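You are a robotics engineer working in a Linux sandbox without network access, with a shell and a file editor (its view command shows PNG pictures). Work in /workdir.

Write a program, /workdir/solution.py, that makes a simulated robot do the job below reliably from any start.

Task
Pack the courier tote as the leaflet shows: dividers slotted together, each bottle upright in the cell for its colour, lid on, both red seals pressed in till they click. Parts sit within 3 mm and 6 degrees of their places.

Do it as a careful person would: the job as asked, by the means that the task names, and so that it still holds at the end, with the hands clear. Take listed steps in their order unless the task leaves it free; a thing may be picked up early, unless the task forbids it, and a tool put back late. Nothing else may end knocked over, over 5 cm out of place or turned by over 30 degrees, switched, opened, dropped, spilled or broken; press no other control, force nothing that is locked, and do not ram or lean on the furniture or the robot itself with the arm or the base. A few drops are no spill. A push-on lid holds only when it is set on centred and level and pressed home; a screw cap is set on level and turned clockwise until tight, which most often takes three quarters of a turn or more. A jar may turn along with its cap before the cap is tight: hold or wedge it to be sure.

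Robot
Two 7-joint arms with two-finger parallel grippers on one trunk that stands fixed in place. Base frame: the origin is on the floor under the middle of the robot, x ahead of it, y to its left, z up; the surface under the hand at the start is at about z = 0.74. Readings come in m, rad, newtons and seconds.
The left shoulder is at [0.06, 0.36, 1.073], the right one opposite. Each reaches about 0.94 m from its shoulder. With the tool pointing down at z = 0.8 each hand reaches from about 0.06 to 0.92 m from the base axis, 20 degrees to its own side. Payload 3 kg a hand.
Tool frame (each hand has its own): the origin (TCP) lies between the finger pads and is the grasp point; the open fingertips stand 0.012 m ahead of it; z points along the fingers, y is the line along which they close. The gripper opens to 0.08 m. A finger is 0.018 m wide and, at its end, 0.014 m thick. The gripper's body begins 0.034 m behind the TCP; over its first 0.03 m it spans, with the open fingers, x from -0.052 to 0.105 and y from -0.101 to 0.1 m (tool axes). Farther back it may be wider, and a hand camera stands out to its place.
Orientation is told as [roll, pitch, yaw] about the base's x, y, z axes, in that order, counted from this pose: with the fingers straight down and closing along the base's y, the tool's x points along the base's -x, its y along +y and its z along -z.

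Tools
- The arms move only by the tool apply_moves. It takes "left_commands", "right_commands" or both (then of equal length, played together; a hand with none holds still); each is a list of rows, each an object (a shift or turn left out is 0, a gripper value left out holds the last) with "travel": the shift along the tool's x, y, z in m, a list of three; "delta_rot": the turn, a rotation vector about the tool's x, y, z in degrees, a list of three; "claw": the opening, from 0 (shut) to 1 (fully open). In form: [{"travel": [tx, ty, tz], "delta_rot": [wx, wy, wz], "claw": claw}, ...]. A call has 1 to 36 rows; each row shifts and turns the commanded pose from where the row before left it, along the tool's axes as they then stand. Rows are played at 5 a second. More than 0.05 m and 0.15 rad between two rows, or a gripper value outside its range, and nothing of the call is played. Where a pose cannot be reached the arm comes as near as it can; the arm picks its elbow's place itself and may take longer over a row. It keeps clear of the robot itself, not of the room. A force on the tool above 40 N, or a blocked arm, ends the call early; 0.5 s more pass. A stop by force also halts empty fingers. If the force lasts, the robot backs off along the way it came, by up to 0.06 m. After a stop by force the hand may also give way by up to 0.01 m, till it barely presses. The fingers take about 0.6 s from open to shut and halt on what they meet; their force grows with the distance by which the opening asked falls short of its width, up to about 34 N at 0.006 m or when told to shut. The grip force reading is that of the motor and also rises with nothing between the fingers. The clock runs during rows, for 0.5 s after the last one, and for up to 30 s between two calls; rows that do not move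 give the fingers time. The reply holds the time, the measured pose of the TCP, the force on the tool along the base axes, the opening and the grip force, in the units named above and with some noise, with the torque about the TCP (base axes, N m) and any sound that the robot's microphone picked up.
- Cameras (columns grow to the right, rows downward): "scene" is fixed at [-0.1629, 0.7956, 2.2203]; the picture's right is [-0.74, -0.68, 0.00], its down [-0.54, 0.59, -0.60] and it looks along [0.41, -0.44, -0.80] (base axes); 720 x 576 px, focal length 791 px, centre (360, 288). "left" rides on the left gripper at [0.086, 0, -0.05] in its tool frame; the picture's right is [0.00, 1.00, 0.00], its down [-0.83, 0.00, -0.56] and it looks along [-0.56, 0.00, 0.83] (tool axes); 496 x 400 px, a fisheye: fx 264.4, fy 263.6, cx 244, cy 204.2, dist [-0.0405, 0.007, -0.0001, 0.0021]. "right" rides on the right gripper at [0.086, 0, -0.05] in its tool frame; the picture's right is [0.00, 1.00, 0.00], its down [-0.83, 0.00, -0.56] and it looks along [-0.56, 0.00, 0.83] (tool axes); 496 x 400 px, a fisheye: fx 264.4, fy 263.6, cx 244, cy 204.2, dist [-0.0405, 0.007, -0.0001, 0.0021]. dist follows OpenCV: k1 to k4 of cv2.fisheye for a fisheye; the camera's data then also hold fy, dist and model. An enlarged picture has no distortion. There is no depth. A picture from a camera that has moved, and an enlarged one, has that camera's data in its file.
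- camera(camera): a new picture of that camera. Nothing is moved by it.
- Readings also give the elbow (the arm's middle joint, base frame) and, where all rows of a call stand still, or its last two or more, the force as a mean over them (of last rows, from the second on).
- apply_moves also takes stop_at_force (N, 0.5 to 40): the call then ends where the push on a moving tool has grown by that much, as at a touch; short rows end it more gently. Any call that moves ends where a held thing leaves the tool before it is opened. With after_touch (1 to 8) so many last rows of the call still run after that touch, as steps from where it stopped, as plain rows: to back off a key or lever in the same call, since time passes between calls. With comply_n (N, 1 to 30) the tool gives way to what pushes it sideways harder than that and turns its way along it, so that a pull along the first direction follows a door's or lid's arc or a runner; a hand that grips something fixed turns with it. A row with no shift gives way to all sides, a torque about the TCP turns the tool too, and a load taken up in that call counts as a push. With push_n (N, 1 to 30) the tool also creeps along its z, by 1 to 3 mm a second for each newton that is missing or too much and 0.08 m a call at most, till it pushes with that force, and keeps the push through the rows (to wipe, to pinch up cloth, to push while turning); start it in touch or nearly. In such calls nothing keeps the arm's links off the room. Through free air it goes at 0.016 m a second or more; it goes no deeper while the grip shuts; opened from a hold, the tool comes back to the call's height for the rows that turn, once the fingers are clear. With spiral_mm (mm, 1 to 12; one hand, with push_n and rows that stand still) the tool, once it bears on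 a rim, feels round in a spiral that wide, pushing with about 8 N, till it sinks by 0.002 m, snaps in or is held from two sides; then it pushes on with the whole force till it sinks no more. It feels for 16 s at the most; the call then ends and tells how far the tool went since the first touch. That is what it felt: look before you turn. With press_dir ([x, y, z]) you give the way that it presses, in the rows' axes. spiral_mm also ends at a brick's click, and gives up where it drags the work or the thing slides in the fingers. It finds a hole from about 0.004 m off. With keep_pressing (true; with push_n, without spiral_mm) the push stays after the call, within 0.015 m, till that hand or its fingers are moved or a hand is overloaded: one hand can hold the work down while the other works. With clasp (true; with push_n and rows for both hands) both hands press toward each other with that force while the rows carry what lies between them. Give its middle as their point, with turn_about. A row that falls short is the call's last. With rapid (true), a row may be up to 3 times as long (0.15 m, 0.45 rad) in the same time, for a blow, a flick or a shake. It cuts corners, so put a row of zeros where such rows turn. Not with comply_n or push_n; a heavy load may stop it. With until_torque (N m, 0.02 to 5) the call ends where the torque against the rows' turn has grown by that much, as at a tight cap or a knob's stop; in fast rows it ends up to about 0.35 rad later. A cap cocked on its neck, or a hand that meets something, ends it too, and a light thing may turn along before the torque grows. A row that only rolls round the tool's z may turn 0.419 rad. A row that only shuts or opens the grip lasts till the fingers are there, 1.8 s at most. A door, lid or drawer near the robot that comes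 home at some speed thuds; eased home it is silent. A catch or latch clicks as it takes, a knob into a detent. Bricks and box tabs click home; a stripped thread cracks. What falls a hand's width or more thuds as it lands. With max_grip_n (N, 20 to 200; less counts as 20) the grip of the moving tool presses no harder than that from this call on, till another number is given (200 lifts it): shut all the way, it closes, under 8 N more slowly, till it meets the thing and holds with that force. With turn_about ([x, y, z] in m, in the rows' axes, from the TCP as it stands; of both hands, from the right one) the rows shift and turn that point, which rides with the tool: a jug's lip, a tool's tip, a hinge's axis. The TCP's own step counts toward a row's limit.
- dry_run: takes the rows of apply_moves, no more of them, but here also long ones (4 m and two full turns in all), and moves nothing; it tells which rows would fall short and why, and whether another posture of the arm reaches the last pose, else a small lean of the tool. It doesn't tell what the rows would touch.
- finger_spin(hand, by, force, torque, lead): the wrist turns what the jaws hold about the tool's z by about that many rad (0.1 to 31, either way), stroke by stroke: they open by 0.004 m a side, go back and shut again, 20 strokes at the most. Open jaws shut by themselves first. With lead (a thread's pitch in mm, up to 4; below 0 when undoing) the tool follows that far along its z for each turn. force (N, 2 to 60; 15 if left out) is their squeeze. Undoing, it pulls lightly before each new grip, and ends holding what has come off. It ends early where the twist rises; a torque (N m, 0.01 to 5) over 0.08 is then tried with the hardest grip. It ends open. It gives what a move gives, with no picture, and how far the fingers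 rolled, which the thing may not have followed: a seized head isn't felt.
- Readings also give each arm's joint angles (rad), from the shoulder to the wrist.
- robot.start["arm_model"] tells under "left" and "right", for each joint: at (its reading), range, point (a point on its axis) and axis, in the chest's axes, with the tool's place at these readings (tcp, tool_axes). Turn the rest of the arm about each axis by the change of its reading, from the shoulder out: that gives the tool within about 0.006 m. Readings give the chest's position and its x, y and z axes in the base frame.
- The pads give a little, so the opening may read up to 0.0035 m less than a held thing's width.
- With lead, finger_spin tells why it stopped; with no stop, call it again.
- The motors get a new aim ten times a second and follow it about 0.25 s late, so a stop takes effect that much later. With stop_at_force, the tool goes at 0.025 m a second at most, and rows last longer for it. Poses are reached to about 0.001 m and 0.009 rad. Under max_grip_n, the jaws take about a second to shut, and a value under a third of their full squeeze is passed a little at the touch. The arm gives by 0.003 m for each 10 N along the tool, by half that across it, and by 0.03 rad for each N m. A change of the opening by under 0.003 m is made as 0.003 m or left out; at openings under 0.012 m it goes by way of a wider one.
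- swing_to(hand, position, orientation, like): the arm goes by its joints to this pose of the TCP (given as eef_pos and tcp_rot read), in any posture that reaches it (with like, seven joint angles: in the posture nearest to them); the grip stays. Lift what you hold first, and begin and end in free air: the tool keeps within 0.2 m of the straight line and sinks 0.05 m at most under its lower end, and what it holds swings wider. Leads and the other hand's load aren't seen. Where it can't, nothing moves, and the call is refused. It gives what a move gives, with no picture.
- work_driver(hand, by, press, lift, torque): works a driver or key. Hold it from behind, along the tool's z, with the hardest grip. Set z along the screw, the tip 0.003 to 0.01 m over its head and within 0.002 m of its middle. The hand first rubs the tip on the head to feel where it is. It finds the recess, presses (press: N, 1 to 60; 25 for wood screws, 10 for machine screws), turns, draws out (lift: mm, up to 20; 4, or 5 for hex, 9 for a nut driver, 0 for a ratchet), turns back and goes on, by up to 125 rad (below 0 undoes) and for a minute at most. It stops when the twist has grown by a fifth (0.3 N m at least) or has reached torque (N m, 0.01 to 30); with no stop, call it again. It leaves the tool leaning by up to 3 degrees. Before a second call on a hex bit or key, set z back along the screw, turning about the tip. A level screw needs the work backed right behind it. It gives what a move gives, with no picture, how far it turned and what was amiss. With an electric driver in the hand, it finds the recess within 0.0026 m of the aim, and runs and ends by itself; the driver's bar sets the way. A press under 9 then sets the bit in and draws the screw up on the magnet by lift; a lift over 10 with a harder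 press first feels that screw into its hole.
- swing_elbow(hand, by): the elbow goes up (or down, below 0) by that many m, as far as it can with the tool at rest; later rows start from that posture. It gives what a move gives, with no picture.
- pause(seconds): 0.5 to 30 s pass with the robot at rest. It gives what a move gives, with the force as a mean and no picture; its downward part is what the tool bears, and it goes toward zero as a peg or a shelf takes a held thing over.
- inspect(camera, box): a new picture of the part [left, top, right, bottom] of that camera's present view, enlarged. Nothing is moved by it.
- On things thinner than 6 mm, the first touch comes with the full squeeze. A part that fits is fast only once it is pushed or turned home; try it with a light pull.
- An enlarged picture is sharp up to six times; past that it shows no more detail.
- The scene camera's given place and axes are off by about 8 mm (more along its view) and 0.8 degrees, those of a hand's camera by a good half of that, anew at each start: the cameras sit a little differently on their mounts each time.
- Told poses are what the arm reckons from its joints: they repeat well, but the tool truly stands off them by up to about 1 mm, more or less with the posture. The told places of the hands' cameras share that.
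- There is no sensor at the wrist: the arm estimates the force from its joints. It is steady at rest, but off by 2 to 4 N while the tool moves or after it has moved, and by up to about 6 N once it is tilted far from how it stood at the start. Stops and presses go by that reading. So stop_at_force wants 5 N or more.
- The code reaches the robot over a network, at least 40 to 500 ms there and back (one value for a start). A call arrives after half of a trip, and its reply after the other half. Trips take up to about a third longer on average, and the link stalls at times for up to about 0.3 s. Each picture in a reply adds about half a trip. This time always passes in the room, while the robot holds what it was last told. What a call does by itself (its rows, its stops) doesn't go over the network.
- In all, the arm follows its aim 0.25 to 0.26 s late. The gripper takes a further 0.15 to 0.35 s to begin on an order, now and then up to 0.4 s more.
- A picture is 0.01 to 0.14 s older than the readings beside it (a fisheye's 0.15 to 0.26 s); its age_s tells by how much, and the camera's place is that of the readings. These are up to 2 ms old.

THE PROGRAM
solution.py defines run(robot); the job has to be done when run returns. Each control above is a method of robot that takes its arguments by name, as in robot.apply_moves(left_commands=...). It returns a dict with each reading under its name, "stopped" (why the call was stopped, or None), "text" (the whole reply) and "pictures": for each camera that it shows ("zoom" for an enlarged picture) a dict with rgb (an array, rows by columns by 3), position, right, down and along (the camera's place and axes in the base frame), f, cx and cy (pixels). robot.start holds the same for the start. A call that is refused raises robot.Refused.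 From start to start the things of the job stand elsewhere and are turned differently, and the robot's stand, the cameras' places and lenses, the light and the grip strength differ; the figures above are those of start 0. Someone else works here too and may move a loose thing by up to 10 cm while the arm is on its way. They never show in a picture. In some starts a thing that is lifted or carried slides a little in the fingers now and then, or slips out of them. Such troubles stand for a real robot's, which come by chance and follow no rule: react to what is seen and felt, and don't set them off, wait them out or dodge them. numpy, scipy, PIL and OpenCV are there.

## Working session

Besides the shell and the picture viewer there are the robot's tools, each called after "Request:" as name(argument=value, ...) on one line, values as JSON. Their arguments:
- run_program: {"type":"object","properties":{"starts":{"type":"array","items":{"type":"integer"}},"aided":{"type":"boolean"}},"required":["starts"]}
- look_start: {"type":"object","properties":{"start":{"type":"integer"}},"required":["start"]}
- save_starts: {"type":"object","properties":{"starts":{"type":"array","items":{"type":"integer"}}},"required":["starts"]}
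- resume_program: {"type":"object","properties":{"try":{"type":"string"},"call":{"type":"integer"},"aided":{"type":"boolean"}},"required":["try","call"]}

Start 0 reads:
time_s: 0.0
left_eef_pos: [0.5862, 0.3631, 1.0604]
left_tcp_rot: [0.0, 0.0, 0.0]
left_wrist_force: [0.0, 0.0, 0.0]
left_moment: [0.0, 0.0, 0.0]
left_gripper_width: 0.0799
left_gripper_force: 0.1
left_joint angles: [-0.003, -0.052, -0.003, 2.159, 0.0, 1.035, -0.007]
left_elbow: [0.126, 0.3599, 1.393]
right_eef_pos: [0.6122, -0.1571, 1.0234]
right_tcp_rot: [0.0, 0.0, -0.002]
right_wrist_force: [0.0, 0.0, 0.0]
right_moment: [0.0, 0.0, 0.0]
right_gripper_width: 0.0799
right_gripper_force: 0.0
right_joint angles: [0.276, 0.166, 0.08, 1.983, -0.016, 0.993, 0.365]
right_elbow: [0.187, -0.3173, 1.3711]
chest position: [0.0001, 0.0, 1.0729]
chest axes: [[1.0, 0.0, 0.0], [0.0, 1.0, 0.0], [0.0, 0.0, 1.0]]
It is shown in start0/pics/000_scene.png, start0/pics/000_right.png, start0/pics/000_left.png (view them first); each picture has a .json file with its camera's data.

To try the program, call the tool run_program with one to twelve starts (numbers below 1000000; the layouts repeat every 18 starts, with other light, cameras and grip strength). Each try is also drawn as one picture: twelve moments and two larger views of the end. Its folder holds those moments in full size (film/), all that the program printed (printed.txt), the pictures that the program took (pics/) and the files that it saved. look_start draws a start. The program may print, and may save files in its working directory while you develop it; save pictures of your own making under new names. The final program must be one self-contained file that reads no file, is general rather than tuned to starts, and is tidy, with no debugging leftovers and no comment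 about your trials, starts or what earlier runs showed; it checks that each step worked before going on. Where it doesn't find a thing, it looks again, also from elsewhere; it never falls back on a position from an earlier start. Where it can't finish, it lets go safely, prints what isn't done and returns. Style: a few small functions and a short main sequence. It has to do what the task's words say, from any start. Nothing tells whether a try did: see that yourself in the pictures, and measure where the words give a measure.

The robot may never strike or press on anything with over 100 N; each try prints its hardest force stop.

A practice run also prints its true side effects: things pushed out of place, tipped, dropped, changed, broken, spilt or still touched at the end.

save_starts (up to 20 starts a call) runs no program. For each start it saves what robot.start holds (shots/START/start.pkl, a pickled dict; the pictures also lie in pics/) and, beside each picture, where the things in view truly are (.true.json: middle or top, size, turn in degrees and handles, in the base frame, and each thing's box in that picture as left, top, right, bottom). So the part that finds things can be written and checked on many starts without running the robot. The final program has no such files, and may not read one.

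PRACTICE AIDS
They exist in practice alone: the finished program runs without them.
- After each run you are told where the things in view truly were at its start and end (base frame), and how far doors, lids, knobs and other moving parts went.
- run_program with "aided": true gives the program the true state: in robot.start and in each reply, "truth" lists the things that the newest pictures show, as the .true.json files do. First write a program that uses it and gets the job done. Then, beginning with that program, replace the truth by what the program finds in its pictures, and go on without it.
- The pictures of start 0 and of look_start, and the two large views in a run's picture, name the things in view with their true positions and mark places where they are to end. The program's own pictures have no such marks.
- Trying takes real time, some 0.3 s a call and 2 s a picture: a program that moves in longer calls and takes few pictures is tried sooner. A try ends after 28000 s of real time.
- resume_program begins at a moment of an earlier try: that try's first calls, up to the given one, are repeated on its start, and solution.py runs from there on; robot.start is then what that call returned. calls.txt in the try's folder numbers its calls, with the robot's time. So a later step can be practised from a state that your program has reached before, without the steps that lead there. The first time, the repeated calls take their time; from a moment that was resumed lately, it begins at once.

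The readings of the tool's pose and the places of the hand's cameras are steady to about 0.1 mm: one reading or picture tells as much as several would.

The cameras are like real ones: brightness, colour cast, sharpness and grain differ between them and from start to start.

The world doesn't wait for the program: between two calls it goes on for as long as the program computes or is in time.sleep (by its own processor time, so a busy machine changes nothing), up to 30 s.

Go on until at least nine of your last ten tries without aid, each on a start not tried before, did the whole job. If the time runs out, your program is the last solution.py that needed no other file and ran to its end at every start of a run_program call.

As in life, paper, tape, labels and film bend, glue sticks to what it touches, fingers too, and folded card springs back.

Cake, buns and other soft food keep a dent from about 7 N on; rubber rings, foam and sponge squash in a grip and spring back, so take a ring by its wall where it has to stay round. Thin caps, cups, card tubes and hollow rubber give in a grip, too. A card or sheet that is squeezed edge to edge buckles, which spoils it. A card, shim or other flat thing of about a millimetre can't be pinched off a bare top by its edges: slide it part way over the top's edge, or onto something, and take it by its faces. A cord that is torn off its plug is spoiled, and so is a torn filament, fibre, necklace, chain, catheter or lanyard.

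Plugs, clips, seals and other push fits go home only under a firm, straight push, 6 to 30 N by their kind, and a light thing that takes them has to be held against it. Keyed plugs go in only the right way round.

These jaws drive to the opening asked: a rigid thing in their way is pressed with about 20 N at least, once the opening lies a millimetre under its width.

```bash
cd /workdir; ls -laR . | head -50; cat start0/pics/*.json; nproc; python3 -c "import cv2, scipy, numpy; print(cv2.__version__, scipy.__version__, numpy.__version__)"
```

```text
.:
total 16
drwxr-xr-x  4 agent agent 4096 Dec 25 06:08 .
drwxr-xr-x 22 root  root  4096 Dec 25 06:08 ..
drwxr-xr-x  2 agent agent 4096 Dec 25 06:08 pics
drwxr-xr-x  3 agent agent 4096 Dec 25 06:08 start0

./pics:
total 8
drwxr-xr-x 2 agent agent 4096 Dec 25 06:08 .
drwxr-xr-x 4 agent agent 4096 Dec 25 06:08 ..

./start0:
total 12
drwxr-xr-x 3 agent agent 4096 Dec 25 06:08 .
drwxr-xr-x 4 agent agent 4096 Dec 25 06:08 ..
drwxr-xr-x 2 agent agent 4096 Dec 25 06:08 pics

./start0/pics:
total 1180
drwxr-xr-x 2 agent agent   4096 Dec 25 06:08 .
drwxr-xr-x 3 agent agent   4096 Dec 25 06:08 ..
-rw-r--r-- 1 agent agent    269 Jan  1  1970 000_left.json
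-rw-r--r-- 1 agent agent 304328 Jan  1  1970 000_left.png
-rw-r--r-- 1 agent agent    271 Jan  1  1970 000_right.json
-rw-r--r-- 1 agent agent 323460 Jan  1  1970 000_right.png
-rw-r--r-- 1 agent agent    198 Jan  1  1970 000_scene.json
-rw-r--r-- 1 agent agent 556022 Jan  1  1970 000_scene.png
{"position": [0.5003, 0.3631, 1.1108], "right": [-0.0022, 1.0, 0.0001], "down": [0.827, 0.0018, 0.5622], "along": [0.5622, 0.0014, -0.827], "f": 264.4, "cx": 244.0, "cy": 204.2, "fy": 263.6, "dist": [-0.0405, 0.007, -0.0001, 0.0021], "model": "fisheye", "age_s": 0.215}{"position": [0.526, -0.1564, 1.0731], "right": [-0.0007, 1.0, 0.0003], "down": [0.8276, 0.0004, 0.5613], "along": [0.5613, 0.0006, -0.8276], "f": 264.4, "cx": 244.0, "cy": 204.2, "fy": 263.6, "dist": [-0.0405, 0.007, -0.0001, 0.0021], "model": "fisheye", "age_s": 0.165}{"position": [-0.1629, 0.7956, 2.2203], "right": [-0.7354, -0.6776, 0.0], "down": [-0.5408, 0.587, -0.6024], "along": [0.4082, -0.443, -0.7982], "f": 791.3, "cx": 360.0, "cy": 288.0, "age_s": 0.018}2
4.12.0 1.16.1 2.3.5
```

View /workdir/start0/pics/000_scene.png

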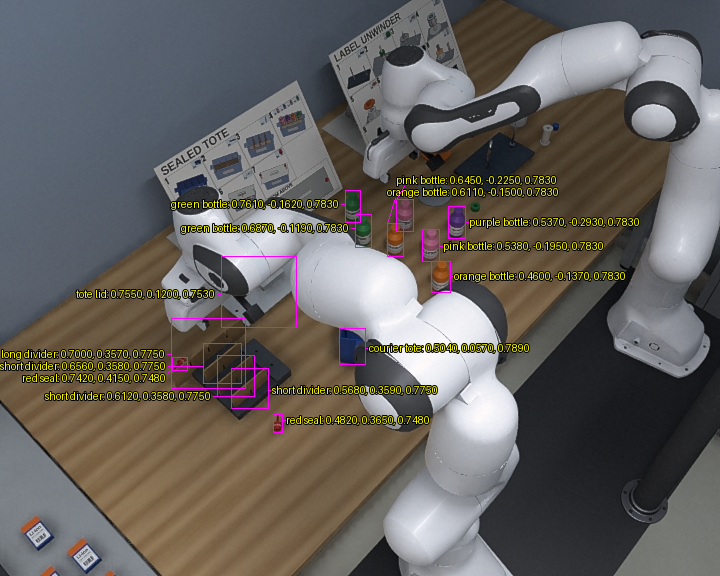

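View /workdir/start0/pics/000_right.png

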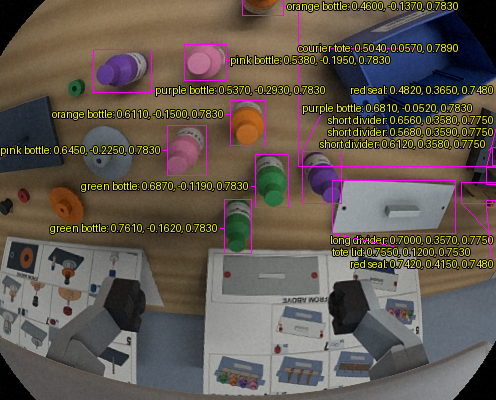

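View /workdir/start0/pics/000_left.png

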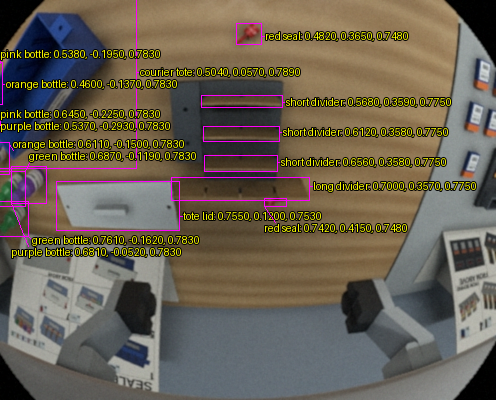

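Request:
save_starts(starts=[0,1,2,3,4,5,6,7,8,9,10,11,12,13,14,15,16,17])

```text
shots/0: start.pkl, pics/000_scene.true.json, pics/000_right.true.json, pics/000_left.true.json
shots/1: start.pkl, pics/000_scene.true.json, pics/000_right.true.json, pics/000_left.true.json
shots/2: start.pkl, pics/000_scene.true.json, pics/000_right.true.json, pics/000_left.true.json
shots/3: start.pkl, pics/000_scene.true.json, pics/000_right.true.json, pics/000_left.true.json
shots/4: start.pkl, pics/000_scene.true.json, pics/000_right.true.json, pics/000_left.true.json
shots/5: start.pkl, pics/000_scene.true.json, pics/000_right.true.json, pics/000_left.true.json
shots/6: start.pkl, pics/000_scene.true.json, pics/000_right.true.json, pics/000_left.true.json
shots/7: start.pkl, pics/000_scene.true.json, pics/000_right.true.json, pics/000_left.true.json
shots/8: start.pkl, pics/000_scene.true.json, pics/000_right.true.json, pics/000_left.true.json
shots/9: start.pkl, pics/000_scene.true.json, pics/000_right.true.json, pics/000_left.true.json
shots/10: start.pkl, pics/000_scene.true.json, pics/000_right.true.json, pics/000_left.true.json
shots/11: start.pkl, pics/000_scene.true.json, pics/000_right.true.json, pics/000_left.true.json
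shots/12: start.pkl, pics/000_scene.true.json, pics/000_right.true.json, pics/000_left.true.json
shots/13: start.pkl, pics/000_scene.true.json, pics/000_right.true.json, pics/000_left.true.json
shots/14: start.pkl, pics/000_scene.true.json, pics/000_right.true.json, pics/000_left.true.json
shots/15: start.pkl, pics/000_scene.true.json, pics/000_right.true.json, pics/000_left.true.json
shots/16: start.pkl, pics/000_scene.true.json, pics/000_right.true.json, pics/000_left.true.json
shots/17: start.pkl, pics/000_scene.true.json, pics/000_right.true.json, pics/000_left.true.json
```

Request:
look_start(start=1)

```text
time_s: 0.0
left_eef_pos: [0.6412, 0.183, 1.0986]
left_tcp_rot: [0.002, 0.002, 0.002]
left_wrist_force: [0.0, 0.0, 0.0]
left_moment: [0.0, 0.0, 0.0]
left_gripper_width: 0.08
left_gripper_force: 0.1
left_joint angles: [0.22, 0.162, 0.08, 1.789, -0.014, 1.192, 0.307]
left_elbow: [0.1878, 0.3251, 1.3711]
right_eef_pos: [0.5358, -0.3193, 1.0755]
right_tcp_rot: [0.002, 0.0, 0.002]
right_wrist_force: [0.0, 0.0, 0.0]
right_moment: [0.0, 0.0, 0.0]
right_gripper_width: 0.08
right_gripper_force: 0.0
right_joint angles: [0.005, -0.211, 0.075, 2.295, 0.019, 1.058, 0.068]
right_elbow: [0.074, -0.3538, 1.3989]
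chest position: [-0.0001, 0.0, 1.073]
chest axes: [[1.0, 0.0, 0.0], [0.0, 1.0, 0.0], [0.0, 0.0, 1.0]]
pictures: runs/002_start1/pics/000_scene.png, runs/002_start1/pics/000_right.png, runs/002_start1/pics/000_left.png
```

```bash
cd /workdir; ls -R shots/0 runs; cat shots/0/pics/000_scene.true.json; echo; cat shots/0/pics/000_left.true.json; echo; python3 -c "
import pickle
d=pickle.load(open('shots/0/start.pkl','rb'))
for k,v in d.items():
    if k=='pictures':
        for c,p in v.items(): print(c,{a:(b if a!='rgb' else b.shape) for a,b in p.items()})
    else: print(k,v)
"
```

```text
runs:
002_start1

runs/002_start1:
pics

runs/002_start1/pics:
000_left.json
000_left.png
000_right.json
000_right.png
000_scene.json
000_scene.png

shots/0:
pics
start.pkl

shots/0/pics:
000_left.json
000_left.png
000_left.true.json
000_right.json
000_right.png
000_right.true.json
000_scene.json
000_scene.png
000_scene.true.json
{"time_s": 0.0, "things": [{"name": "courier tote", "centre": [0.504, 0.057, 0.789], "size": [0.248, 0.102, 0.098], "yaw": 124.0, "tilt": 0, "foot_top_z": [0.74, 0.838], "box": [339, 328, 365, 364]}, {"name": "long divider", "centre": [0.7, 0.357, 0.775], "size": [0.194, 0.003, 0.06], "yaw": -91.0, "tilt": 0, "foot_top_z": [0.745, 0.805], "box": [171, 318, 245, 388]}, {"name": "short divider", "centre": [0.568, 0.359, 0.775], "size": [0.094, 0.003, 0.06], "yaw": -91.0, "tilt": 0, "foot_top_z": [0.745, 0.805], "box": [231, 368, 268, 408]}, {"name": "short divider", "centre": [0.612, 0.358, 0.775], "size": [0.094, 0.003, 0.06], "yaw": -91.0, "tilt": 0, "foot_top_z": [0.745, 0.805], "box": [217, 355, 254, 396]}, {"name": "short divider", "centre": [0.656, 0.358, 0.775], "size": [0.094, 0.003, 0.06], "yaw": -91.0, "tilt": 0, "foot_top_z": [0.745, 0.805], "box": [203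, 343, 241, 383]}, {"name": "green bottle", "centre": [0.761, -0.162, 0.783], "size": [0.038, 0.038, 0.087], "yaw": -43.0, "tilt": 0, "foot_top_z": [0.74, 0.827], "box": [345, 190, 360, 222]}, {"name": "green bottle", "centre": [0.687, -0.119, 0.783], "size": [0.038, 0.038, 0.087], "yaw": 79.0, "tilt": 0, "foot_top_z": [0.74, 0.827], "box": [355, 214, 371, 247]}, {"name": "orange bottle", "centre": [0.46, -0.137, 0.783], "size": [0.038, 0.038, 0.087], "yaw": 110.0, "tilt": 0, "foot_top_z": [0.74, 0.827], "box": [431, 261, 450, 292]}, {"name": "orange bottle", "centre": [0.611, -0.15, 0.783], "size": [0.038, 0.038, 0.087], "yaw": 118.0, "tilt": 0, "foot_top_z": [0.74, 0.827], "box": [387, 223, 403, 256]}, {"name": "purple bottle", "centre": [0.537, -0.293, 0.783], "size": [0.038, 0.038, 0.087], "yaw": 177.0, "tilt": 0, "foot_top_z": [0.74, 0.827], "box": [448, 206, 465, 238]}, {"name": "purple bottle", "centre": [0.681, -0.052, 0.783], "size": [0.038, 0.038, 0.087], "yaw": 117.0, "tilt": 0, "foot_top_z": [0.74, 0.827]}, {"name": "pink bottle", "centre": [0.645, -0.225, 0.783], "size": [0.038, 0.038, 0.087], "yaw": 145.0, "tilt": 0, "foot_top_z": [0.74, 0.827], "box": [396, 199, 413, 231]}, {"name": "pink bottle", "centre": [0.538, -0.195, 0.783], "size": [0.038, 0.038, 0.087], "yaw": 147.0, "tilt": 0, "foot_top_z": [0.74, 0.827], "box": [422, 229, 439, 261]}, {"name": "tote lid", "centre": [0.755, 0.12, 0.753], "size": [0.248, 0.102, 0.027], "yaw": -90.0, "tilt": 0, "foot_top_z": [0.74, 0.767], "box": [221, 256, 296, 327]}, {"name": "red seal", "centre": [0.742, 0.415, 0.748], "size": [0.016, 0.016, 0.036], "yaw": -89.0, "tilt": 91, "foot_top_z": [0.74, 0.756], "box": [172, 357, 187, 370]}, {"name": "red seal", "centre": [0.482, 0.365, 0.748], "size": [0.016, 0.016, 0.036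], "yaw": 134.0, "tilt": 91, "foot_top_z": [0.74, 0.756], "box": [273, 414, 282, 432]}]}
{"time_s": 0.0, "things": [{"name": "courier tote", "centre": [0.504, 0.057, 0.789], "size": [0.248, 0.102, 0.098], "yaw": 124.0, "tilt": 0, "foot_top_z": [0.74, 0.838], "box": [-25, -23, 136, 168]}, {"name": "long divider", "centre": [0.7, 0.357, 0.775], "size": [0.194, 0.003, 0.06], "yaw": -91.0, "tilt": 0, "foot_top_z": [0.745, 0.805], "box": [171, 177, 309, 200]}, {"name": "short divider", "centre": [0.568, 0.359, 0.775], "size": [0.094, 0.003, 0.06], "yaw": -91.0, "tilt": 0, "foot_top_z": [0.745, 0.805], "box": [201, 95, 282, 107]}, {"name": "short divider", "centre": [0.612, 0.358, 0.775], "size": [0.094, 0.003, 0.06], "yaw": -91.0, "tilt": 0, "foot_top_z": [0.745, 0.805], "box": [203, 126, 279, 141]}, {"name": "short divider", "centre": [0.656, 0.358, 0.775], "size": [0.094, 0.003, 0.06], "yaw": -91.0, "tilt": 0, "foot_top_z": [0.745, 0.805], "box": [204, 155, 277, 171]}, {"name": "green bottle", "centre": [0.761, -0.162, 0.783], "size": [0.038, 0.038, 0.087], "yaw": -43.0, "tilt": 0, "foot_top_z": [0.74, 0.827], "box": [-1, 201, 28, 236]}, {"name": "green bottle", "centre": [0.687, -0.119, 0.783], "size": [0.038, 0.038, 0.087], "yaw": 79.0, "tilt": 0, "foot_top_z": [0.74, 0.827], "box": [-5, 171, 25, 206]}, {"name": "orange bottle", "centre": [0.46, -0.137, 0.783], "size": [0.038, 0.038, 0.087], "yaw": 110.0, "tilt": 0, "foot_top_z": [0.74, 0.827], "box": [-34, 62, 2, 104]}, {"name": "orange bottle", "centre": [0.611, -0.15, 0.783], "size": [0.038, 0.038, 0.087], "yaw": 118.0, "tilt": 0, "foot_top_z": [0.74, 0.827], "box": [-26, 142, 9, 174]}, {"name": "purple bottle", "centre": [0.537, -0.293, 0.783], "size": [0.038, 0.038, 0.087], "yaw": 177.0, "tilt": 0, "foot_top_z": [0.74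, 0.827], "box": [-39, 121, -33, 130]}, {"name": "purple bottle", "centre": [0.681, -0.052, 0.783], "size": [0.038, 0.038, 0.087], "yaw": 117.0, "tilt": 0, "foot_top_z": [0.74, 0.827], "box": [11, 166, 46, 203]}, {"name": "pink bottle", "centre": [0.645, -0.225, 0.783], "size": [0.038, 0.038, 0.087], "yaw": 145.0, "tilt": 0, "foot_top_z": [0.74, 0.827], "box": [-34, 166, -4, 190]}, {"name": "pink bottle", "centre": [0.538, -0.195, 0.783], "size": [0.038, 0.038, 0.087], "yaw": 147.0, "tilt": 0, "foot_top_z": [0.74, 0.827], "box": [-41, 110, -8, 144]}, {"name": "tote lid", "centre": [0.755, 0.12, 0.753], "size": [0.248, 0.102, 0.027], "yaw": -90.0, "tilt": 0, "foot_top_z": [0.74, 0.767], "box": [56, 181, 179, 230]}, {"name": "red seal", "centre": [0.742, 0.415, 0.748], "size": [0.016, 0.016, 0.036], "yaw": -89.0, "tilt": 91, "foot_top_z": [0.74, 0.756], "box": [264, 198, 286, 206]}, {"name": "red seal", "centre": [0.482, 0.365, 0.748], "size": [0.016, 0.016, 0.036], "yaw": 134.0, "tilt": 91, "foot_top_z": [0.74, 0.756], "box": [236, 23, 261, 44]}]}
stopped None
text time_s: 0.0
left_eef_pos: [0.5862, 0.3631, 1.0604]
left_tcp_rot: [0.0, 0.0, 0.0]
left_wrist_force: [0.0, 0.0, 0.0]
left_moment: [0.0, 0.0, 0.0]
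left_gripper_width: 0.0799
left_gripper_force: 0.1
left_joint angles: [-0.003, -0.052, -0.003, 2.159, 0.0, 1.035, -0.007]
left_elbow: [0.126, 0.3599, 1.393]
right_eef_pos: [0.6122, -0.1571, 1.0234]
right_tcp_rot: [0.0, 0.0, -0.002]
right_wrist_force: [0.0, 0.0, 0.0]
right_moment: [0.0, 0.0, 0.0]
right_gripper_width: 0.0799
right_gripper_force: 0.0
right_joint angles: [0.276, 0.166, 0.08, 1.983, -0.016, 0.993, 0.365]
right_elbow: [0.187, -0.3173, 1.3711]
chest position: [0.0001, 0.0, 1.0729]
chest axes: [[1.0, 0.0, 0.0], [0.0, 1.0, 0.0], [0.0, 0.0, 1.0]]
time_s 0.0
left_eef_pos [0.5862, 0.3631, 1.0604]
left_tcp_rot [0.0, 0.0, 0.0]
left_wrist_force [0.0, 0.0, 0.0]
left_moment [0.0, 0.0, 0.0]
left_gripper_width 0.0799
left_gripper_force 0.1
left_joint angles [-0.003, -0.052, -0.003, 2.159, 0.0, 1.035, -0.007]
left_elbow [0.126, 0.3599, 1.393]
right_eef_pos [0.6122, -0.1571, 1.0234]
right_tcp_rot [0.0, 0.0, -0.002]
right_wrist_force [0.0, 0.0, 0.0]
right_moment [0.0, 0.0, 0.0]
right_gripper_width 0.0799
right_gripper_force 0.0
right_joint angles [0.276, 0.166, 0.08, 1.983, -0.016, 0.993, 0.365]
right_elbow [0.187, -0.3173, 1.3711]
chest position [0.0001, 0.0, 1.0729]
chest axes [[1.0, 0.0, 0.0], [0.0, 1.0, 0.0], [0.0, 0.0, 1.0]]
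scene {'position': array([-0.1629,  0.7956,  2.2203]), 'right': array([-0.7354, -0.6776,  0.    ]), 'down': array([-0.5408,  0.587 , -0.6024]), 'along': array([ 0.4082, -0.443 , -0.7982]), 'f': 791.3, 'cx': 360.0, 'cy': 288.0, 'age_s': 0.018, 'rgb': (576, 720, 3)}
right {'position': array([ 0.526 , -0.1564,  1.0731]), 'right': array([-7.e-04,  1.e+00,  3.e-04]), 'down': array([8.276e-01, 4.000e-04, 5.613e-01]), 'along': array([ 5.613e-01,  6.000e-04, -8.276e-01]), 'f': 264.4, 'cx': 244.0, 'cy': 204.2, 'fy': 263.6, 'dist': array([-0.0405,  0.007 , -0.0001,  0.0021]), 'model': 'fisheye', 'age_s': 0.165, 'rgb': (400, 496, 3)}
left {'position': array([0.5003, 0.3631, 1.1108]), 'right': array([-2.2e-03,  1.0e+00,  1.0e-04]), 'down': array([0.827 , 0.0018, 0.5622]), 'along': array([ 0.5622,  0.0014, -0.827 ]), 'f': 264.4, 'cx': 244.0, 'cy': 204.2, 'fy': 263.6, 'dist': array([-0.0405,  0.007 , -0.0001,  0.0021]), 'model': 'fisheye', 'age_s': 0.215, 'rgb': (400, 496, 3)}
arm_model {'left': {'at': [-0.00314, -0.05201, -0.00279, 2.15932, 0.0, 1.03411, -0.00611], 'range': [[-2.86234, 2.86234], [-1.72788, 1.72788], [-2.86234, 2.86234], [0.10472, 3.03687], [-2.86234, 2.86234], [-0.57596, 3.12414], [-3.64774, 2.07694]], 'point': [[0.06, 0.36, 0.0], [0.06, 0.36, 0.0], [0.0436, 0.3599, 0.3156], [0.1259, 0.3604, 0.3199], [0.4982, 0.3627, 0.1945], [0.4982, 0.3627, 0.1945], [0.5862, 0.3632, 0.0876]], 'axis': [[0.0, 0.0, -1.0], [-0.0032, 1.0, 0.0], [0.0521, 0.0002, -0.9986], [-0.006, 1.0, -0.0001], [-0.8595, -0.0051, 0.511], [-0.006, 1.0, -0.0002], [-0.0003, 0.0002, 1.0]], 'slides': [False, False, False, False, False, False, False], 'tcp': [0.5862, 0.3631, -0.0124], 'tool_axes': [[-1.0, 0.0001, -0.0003], [0.0001, 1.0, -0.0002], [0.0003, -0.0002, -1.0]]}, 'right': {'at': [0.27506, 0.16633, 0.08081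, 1.98234, -0.01623, 0.99379, 0.36512], 'range': [[-2.86234, 2.86234], [-1.72788, 1.72788], [-2.86234, 2.86234], [0.10472, 3.03687], [-2.86234, 2.86234], [-0.57596, 3.12414], [-3.64774, 2.07694]], 'point': [[0.06, -0.36, 0.0], [0.06, -0.36, 0.0], [0.1104, -0.3458, 0.3116], [0.1866, -0.3174, 0.298], [0.5299, -0.1882, 0.1576], [0.5299, -0.1882, 0.1576], [0.6121, -0.1569, 0.0505]], 'axis': [[0.0, 0.0, 1.0], [-0.2716, 0.9624, 0.0], [0.1594, 0.045, 0.9862], [-0.3473, 0.9377, 0.0134], [0.7832, 0.2979, -0.5458], [-0.3556, 0.9346, -0.0002], [-0.0003, -0.0003, -1.0]], 'slides': [False, False, False, False, False, False, False], 'tcp': [0.6121, -0.157, -0.0495], 'tool_axes': [[-1.0, 0.0016, 0.0003], [0.0016, 1.0, -0.0003], [-0.0003, -0.0003, -1.0]]}}
```

View /workdir/runs/002_start1/pics/000_scene.png

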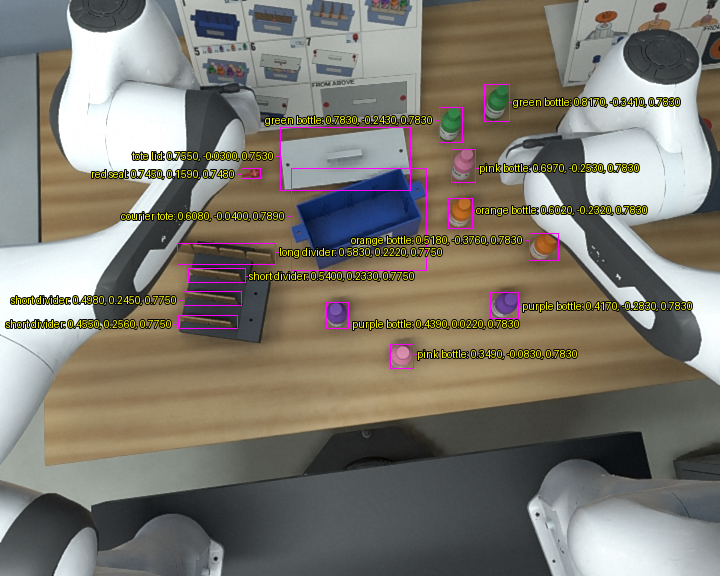

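```bash
cd /workdir; mkdir -p v; cat > mont.py <<'E'
import pickle,sys,numpy as np
from PIL import Image
for k,ss in enumerate([range(0,6),range(6,12),range(12,18)]):
    ims=[pickle.load(open(f'shots/{s}/start.pkl','rb'))['pictures']['scene']['rgb'] for s in ss]
    Image.fromarray(np.vstack([np.hstack(ims[:3]),np.hstack(ims[3:])])).save(f'v/m{k}.png')
E
python3 mont.py; python3 - <<'E'
import json,pickle
for s in range(18):
    T={}
    for c in ['scene','left','right']:
        for t in json.load(open(f'/workdir/shots/{s}/pics/000_{c}.true.json'))['things']:
            T[(t['name'],tuple(t['centre']))]=t
    d=pickle.load(open(f'/workdir/shots/{s}/start.pkl','rb'))
    print('---',s,d['pictures']['scene']['position'],d['pictures']['scene']['f'],d['left_eef_pos'],d['right_eef_pos'], d['left_elbow'],d['chest position'])
    for k,t in sorted(T.items()):
        print('  ',t['name'],t['centre'],t['size'],t['yaw'],t['tilt'],{a:b for a,b in t.items() if a not in('name','centre','size','yaw','tilt','box','foot_top_z')} or '') if s<3 or 'bottle' not in t['name'] and 'short' not in t['name'] else None
E
```

```text
--- 0 [-0.1629  0.7956  2.2203] 791.3 [0.5862, 0.3631, 1.0604] [0.6122, -0.1571, 1.0234] [0.126, 0.3599, 1.393] [0.0001, 0.0, 1.0729]
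   courier tote [0.504, 0.057, 0.789] [0.248, 0.102, 0.098] 124.0 0 
   green bottle [0.687, -0.119, 0.783] [0.038, 0.038, 0.087] 79.0 0 
   green bottle [0.761, -0.162, 0.783] [0.038, 0.038, 0.087] -43.0 0 
   long divider [0.7, 0.357, 0.775] [0.194, 0.003, 0.06] -91.0 0 
   orange bottle [0.46, -0.137, 0.783] [0.038, 0.038, 0.087] 110.0 0 
   orange bottle [0.611, -0.15, 0.783] [0.038, 0.038, 0.087] 118.0 0 
   pink bottle [0.538, -0.195, 0.783] [0.038, 0.038, 0.087] 147.0 0 
   pink bottle [0.645, -0.225, 0.783] [0.038, 0.038, 0.087] 145.0 0 
   purple bottle [0.537, -0.293, 0.783] [0.038, 0.038, 0.087] 177.0 0 
   purple bottle [0.681, -0.052, 0.783] [0.038, 0.038, 0.087] 117.0 0 
   red seal [0.482, 0.365, 0.748] [0.016, 0.016, 0.036] 134.0 91 
   red seal [0.742, 0.415, 0.748] [0.016, 0.016, 0.036] -89.0 91 
   short divider [0.568, 0.359, 0.775] [0.094, 0.003, 0.06] -91.0 0 
   short divider [0.612, 0.358, 0.775] [0.094, 0.003, 0.06] -91.0 0 
   short divider [0.656, 0.358, 0.775] [0.094, 0.003, 0.06] -91.0 0 
   tote lid [0.755, 0.12, 0.753] [0.248, 0.102, 0.027] -90.0 0 
--- 1 [ 0.2355 -0.0054  1.8632] 605.9 [0.6412, 0.183, 1.0986] [0.5358, -0.3193, 1.0755] [0.1878, 0.3251, 1.3711] [-0.0001, 0.0, 1.073]
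   courier tote [0.608, -0.04, 0.789] [0.248, 0.102, 0.098] 103.0 0 
   green bottle [0.783, -0.243, 0.783] [0.038, 0.038, 0.087] 61.0 0 
   green bottle [0.817, -0.341, 0.783] [0.038, 0.038, 0.087] 121.0 0 
   long divider [0.583, 0.222, 0.775] [0.194, 0.003, 0.06] -105.0 0 
   orange bottle [0.518, -0.376, 0.783] [0.038, 0.038, 0.087] -9.0 0 
   orange bottle [0.602, -0.232, 0.783] [0.038, 0.038, 0.087] 149.0 0 
   pink bottle [0.349, -0.083, 0.783] [0.038, 0.038, 0.087] -97.0 0 
   pink bottle [0.697, -0.253, 0.783] [0.038, 0.038, 0.087] -97.0 0 
   purple bottle [0.417, -0.283, 0.783] [0.038, 0.038, 0.087] 61.0 0 
   purple bottle [0.439, 0.022, 0.783] [0.038, 0.038, 0.087] 94.0 0 
   red seal [0.714, 0.333, 0.748] [0.016, 0.016, 0.036] 172.0 91 
   red seal [0.745, 0.159, 0.748] [0.016, 0.016, 0.036] -84.0 91 
   short divider [0.455, 0.256, 0.775] [0.094, 0.003, 0.06] -105.0 0 
   short divider [0.498, 0.245, 0.775] [0.094, 0.003, 0.06] -105.0 0 
   short divider [0.54, 0.233, 0.775] [0.094, 0.003, 0.06] -105.0 0 
   tote lid [0.755, -0.03, 0.753] [0.248, 0.102, 0.027] -90.0 0 
--- 2 [0.0243 0.9929 1.6046] 791.3 [0.5561, 0.3156, 1.0721] [0.6402, -0.1211, 1.036] [0.0952, 0.3539, 1.398] [-0.0001, -0.0001, 1.073]
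   courier tote [0.686, 0.077, 0.789] [0.248, 0.102, 0.098] 89.0 0 
   green bottle [0.521, 0.029, 0.783] [0.038, 0.038, 0.087] -79.0 0 
   green bottle [0.649, -0.159, 0.783] [0.038, 0.038, 0.087] -69.0 0 
   long divider [0.749, 0.402, 0.775] [0.194, 0.003, 0.06] -105.0 0 
   orange bottle [0.548, 0.113, 0.783] [0.038, 0.038, 0.087] -112.0 0 
   orange bottle [0.662, 0.258, 0.783] [0.038, 0.038, 0.087] -56.0 0 
   pink bottle [0.471, -0.111, 0.783] [0.038, 0.038, 0.087] -18.0 0 
   pink bottle [0.562, -0.041, 0.783] [0.038, 0.038, 0.087] -151.0 0 
   purple bottle [0.813, -0.207, 0.783] [0.038, 0.038, 0.087] 17.0 0 
   purple bottle [0.83, -0.122, 0.783] [0.038, 0.038, 0.087] 3.0 0 
   red seal [0.87, 0.481, 0.748] [0.016, 0.016, 0.036] 29.0 91 
   red seal [0.886, 0.323, 0.748] [0.016, 0.016, 0.036] 88.0 91 
   short divider [0.622, 0.437, 0.775] [0.094, 0.003, 0.06] -105.0 0 
   short divider [0.665, 0.426, 0.775] [0.094, 0.003, 0.06] -105.0 0 
   short divider [0.707, 0.414, 0.775] [0.094, 0.003, 0.06] -105.0 0 
   tote lid [0.853, 0.102, 0.753] [0.248, 0.102, 0.027] -74.0 0 
--- 3 [0.1194 0.9981 1.5336] 791.3 [0.5105, 0.2444, 1.0996] [0.4868, -0.2178, 1.0089] [0.053, 0.35, 1.3991] [-0.0001, -0.0, 1.0729]
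   courier tote [0.694, 0.049, 0.789] [0.248, 0.102, 0.098] -85.0 0 
   long divider [0.843, 0.35, 0.775] [0.194, 0.003, 0.06] -61.0 0 
   red seal [0.539, 0.087, 0.748] [0.016, 0.016, 0.036] 75.0 91 
   red seal [0.553, 0.177, 0.748] [0.016, 0.016, 0.036] 131.0 91 
   tote lid [0.857, 0.034, 0.753] [0.248, 0.102, 0.027] -90.0 0 
--- 4 [0.0858 1.0215 1.4076] 791.3 [0.5482, 0.1708, 1.0734] [0.4999, -0.2998, 1.0283] [0.1151, 0.3371, 1.394] [0.0003, -0.0001, 1.073]
   courier tote [0.535, -0.002, 0.789] [0.248, 0.102, 0.098] 69.0 0 
   long divider [0.741, 0.245, 0.775] [0.194, 0.003, 0.06] -90.0 0 
   red seal [0.676, 0.346, 0.748] [0.016, 0.016, 0.036] -40.0 91 
   red seal [0.68, -0.052, 0.748] [0.016, 0.016, 0.036] 5.0 91 
   tote lid [0.826, -0.029, 0.753] [0.248, 0.102, 0.027] -87.0 0 
--- 5 [0.4574 0.699  1.6187] 539.1 [0.4743, 0.2378, 1.0278] [0.6234, -0.1776, 1.1027] [0.044, 0.35, 1.399] [0.0, 0.0, 1.073]
   courier tote [0.575, 0.178, 0.789] [0.248, 0.102, 0.098] -12.0 0 
   long divider [0.805, 0.413, 0.775] [0.194, 0.003, 0.06] -90.0 0 
   red seal [0.516, 0.331, 0.748] [0.016, 0.016, 0.036] 24.0 91 
   red seal [0.517, 0.474, 0.748] [0.016, 0.016, 0.036] 65.0 91 
   tote lid [0.783, 0.078, 0.753] [0.248, 0.102, 0.027] -93.0 0 
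--- 6 [ 0.0937 -0.6319  1.3856] 721.6 [0.5285, 0.2529, 1.0688] [0.5756, -0.1732, 1.0439] [0.0779, 0.35, 1.399] [0.0, 0.0, 1.0731]
   courier tote [0.571, 0.037, 0.789] [0.248, 0.102, 0.098] -89.0 0 
   long divider [0.741, 0.295, 0.775] [0.194, 0.003, 0.06] -90.0 0 
   red seal [0.479, 0.232, 0.748] [0.016, 0.016, 0.036] -56.0 91 
   red seal [0.548, 0.303, 0.748] [0.016, 0.016, 0.036] -128.0 91 
   tote lid [0.805, 0.02, 0.753] [0.248, 0.102, 0.027] -90.0 0 
--- 7 [0.2522 0.7413 1.2098] 716.3 [0.6425, 0.2122, 1.0971] [0.5723, -0.2236, 1.033] [0.1829, 0.3321, 1.374] [-0.0001, 0.0001, 1.073]
   courier tote [0.628, 0.002, 0.789] [0.248, 0.102, 0.098] -86.0 0 
   long divider [0.675, 0.276, 0.775] [0.194, 0.003, 0.06] -89.0 0 
   red seal [0.444, 0.158, 0.748] [0.016, 0.016, 0.036] -140.0 91 
   red seal [0.757, 0.257, 0.748] [0.016, 0.016, 0.036] 134.0 91 
   tote lid [0.755, 0.02, 0.753] [0.248, 0.102, 0.027] -90.0 0 
--- 8 [ 0.2022 -0.9921  1.6201] 791.3 [0.6405, 0.1636, 1.0212] [0.564, -0.2436, 1.1004] [0.2081, 0.314, 1.3609] [0.0001, -0.0001, 1.0732]
   courier tote [0.509, -0.095, 0.789] [0.248, 0.102, 0.098] -17.0 0 
   long divider [0.697, 0.298, 0.775] [0.194, 0.003, 0.06] -95.0 0 
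   red seal [0.559, 0.14, 0.748] [0.016, 0.016, 0.036] -119.0 91 
   red seal [0.652, 0.124, 0.748] [0.016, 0.016, 0.036] 6.0 91 
   tote lid [0.801, -0.039, 0.753] [0.248, 0.102, 0.027] -74.0 0 
--- 9 [ 0.1975 -0.9812  1.5418] 791.3 [0.6012, 0.2926, 1.0138] [0.6178, -0.2677, 1.0862] [0.159, 0.348, 1.384] [-0.0, 0.0, 1.0729]
   courier tote [0.618, 0.031, 0.789] [0.248, 0.102, 0.098] -90.0 0 
   long divider [0.58, 0.343, 0.775] [0.194, 0.003, 0.06] -53.0 0 
   red seal [0.529, 0.109, 0.748] [0.016, 0.016, 0.036] -143.0 91 
   red seal [0.781, 0.27, 0.748] [0.016, 0.016, 0.036] 63.0 91 
   tote lid [0.757, 0.056, 0.753] [0.248, 0.102, 0.027] -89.0 0 
--- 10 [0.1235 1.0142 1.5554] 791.3 [0.6462, 0.2544, 1.1086] [0.471, -0.2202, 1.0115] [0.178, 0.3411, 1.377] [0.0, 0.0002, 1.0729]
   courier tote [0.52, 0.056, 0.789] [0.248, 0.102, 0.098] 156.0 0 
   long divider [0.771, 0.339, 0.775] [0.194, 0.003, 0.06] -86.0 0 
   red seal [0.555, 0.194, 0.748] [0.016, 0.016, 0.036] -61.0 91 
   red seal [0.576, 0.441, 0.748] [0.016, 0.016, 0.036] -3.0 91 
   tote lid [0.775, 0.057, 0.753] [0.248, 0.102, 0.027] 98.0 0 
--- 11 [-0.1092 -0.9231  2.2078] 791.3 [0.6345, 0.1126, 1.1016] [0.4499, -0.2527, 1.0512] [0.1981, 0.3051, 1.3639] [-0.0001, 0.0001, 1.0729]
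   courier tote [0.424, -0.002, 0.789] [0.248, 0.102, 0.098] -30.0 0 
   long divider [0.672, 0.25, 0.775] [0.194, 0.003, 0.06] -90.0 0 
   red seal [0.449, 0.196, 0.748] [0.016, 0.016, 0.036] 91.0 91 
   red seal [0.704, 0.373, 0.748] [0.016, 0.016, 0.036] -109.0 91 
   tote lid [0.755, -0.03, 0.753] [0.248, 0.102, 0.027] -90.0 0 
--- 12 [0.0236 0.5953 1.4136] 708.9 [0.5818, 0.3765, 1.0694] [0.5512, -0.1262, 1.0895] [0.119, 0.362, 1.394] [-0.0, 0.0001, 1.0728]
   courier tote [0.678, 0.151, 0.789] [0.248, 0.102, 0.098] -93.0 0 
   long divider [0.76, 0.413, 0.775] [0.194, 0.003, 0.06] -98.0 0 
   red seal [0.463, 0.254, 0.748] [0.016, 0.016, 0.036] -113.0 91 
   red seal [0.495, 0.324, 0.748] [0.016, 0.016, 0.036] -174.0 91 
   tote lid [0.817, 0.113, 0.753] [0.248, 0.102, 0.027] -91.0 0 
--- 13 [ 0.4581 -0.0692  1.8126] 597.3 [0.5718, 0.3576, 1.0628] [0.5384, -0.1486, 1.1006] [0.112, 0.36, 1.395] [0.0, 0.0, 1.0729]
   courier tote [0.67, 0.102, 0.789] [0.248, 0.102, 0.098] -89.0 0 
   long divider [0.639, 0.356, 0.775] [0.194, 0.003, 0.06] -96.0 0 
   red seal [0.578, 0.18, 0.748] [0.016, 0.016, 0.036] -152.0 91 
   red seal [0.587, 0.511, 0.748] [0.016, 0.016, 0.036] -158.0 91 
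   tote lid [0.806, 0.126, 0.753] [0.248, 0.102, 0.027] -83.0 0 
--- 14 [0.2952 0.6917 1.3591] 659.0 [0.5762, 0.2163, 1.0787] [0.5203, -0.2768, 1.1052] [0.127, 0.3399, 1.392] [0.0001, 0.0001, 1.0729]
   courier tote [0.701, 0.059, 0.789] [0.248, 0.102, 0.098] -96.0 0 
   long divider [0.774, 0.319, 0.775] [0.194, 0.003, 0.06] -109.0 0 
   red seal [0.6, 0.141, 0.748] [0.016, 0.016, 0.036] 85.0 91 
   red seal [0.853, 0.292, 0.748] [0.016, 0.016, 0.036] -132.0 91 
   tote lid [0.853, 0.053, 0.753] [0.248, 0.102, 0.027] -96.0 0 
--- 15 [ 0.1241 -0.5625  1.9427] 791.3 [0.5718, 0.2695, 1.1107] [0.6162, -0.3183, 1.0771] [0.1059, 0.3491, 1.396] [-0.0001, 0.0, 1.0731]
   courier tote [0.63, 0.055, 0.789] [0.248, 0.102, 0.098] -91.0 0 
   long divider [0.712, 0.39, 0.775] [0.194, 0.003, 0.06] -82.0 0 
   red seal [0.45, 0.174, 0.748] [0.016, 0.016, 0.036] -35.0 91 
   red seal [0.474, 0.076, 0.748] [0.016, 0.016, 0.036] 4.0 91 
   tote lid [0.753, 0.107, 0.753] [0.248, 0.102, 0.027] -89.0 0 
--- 16 [0.44   0.8096 1.5043] 623.8 [0.4499, 0.2616, 1.0663] [0.6599, -0.1036, 1.0754] [-0.0031, 0.355, 1.394] [0.0001, 0.0, 1.073]
   courier tote [0.611, 0.152, 0.789] [0.248, 0.102, 0.098] -97.0 0 
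   long divider [0.713, 0.424, 0.775] [0.194, 0.003, 0.06] -79.0 0 
   red seal [0.755, 0.381, 0.748] [0.016, 0.016, 0.036] -5.0 91 
   red seal [0.828, 0.159, 0.748] [0.016, 0.016, 0.036] 97.0 91 
   tote lid [0.755, 0.12, 0.753] [0.248, 0.102, 0.027] -90.0 0 
--- 17 [ 0.1389 -0.8757  1.5953] 791.3 [0.4735, 0.2445, 1.024] [0.5643, -0.1968, 1.0663] [0.0429, 0.351, 1.399] [-0.0001, 0.0001, 1.0731]
   courier tote [0.577, -0.025, 0.789] [0.248, 0.102, 0.098] 177.0 0 
   long divider [0.744, 0.337, 0.775] [0.194, 0.003, 0.06] -89.0 0 
   red seal [0.537, 0.184, 0.748] [0.016, 0.016, 0.036] 87.0 91 
   red seal [0.814, 0.37, 0.748] [0.016, 0.016, 0.036] -45.0 91 
   tote lid [0.849, 0.029, 0.753] [0.248, 0.102, 0.027] -87.0 0 
```

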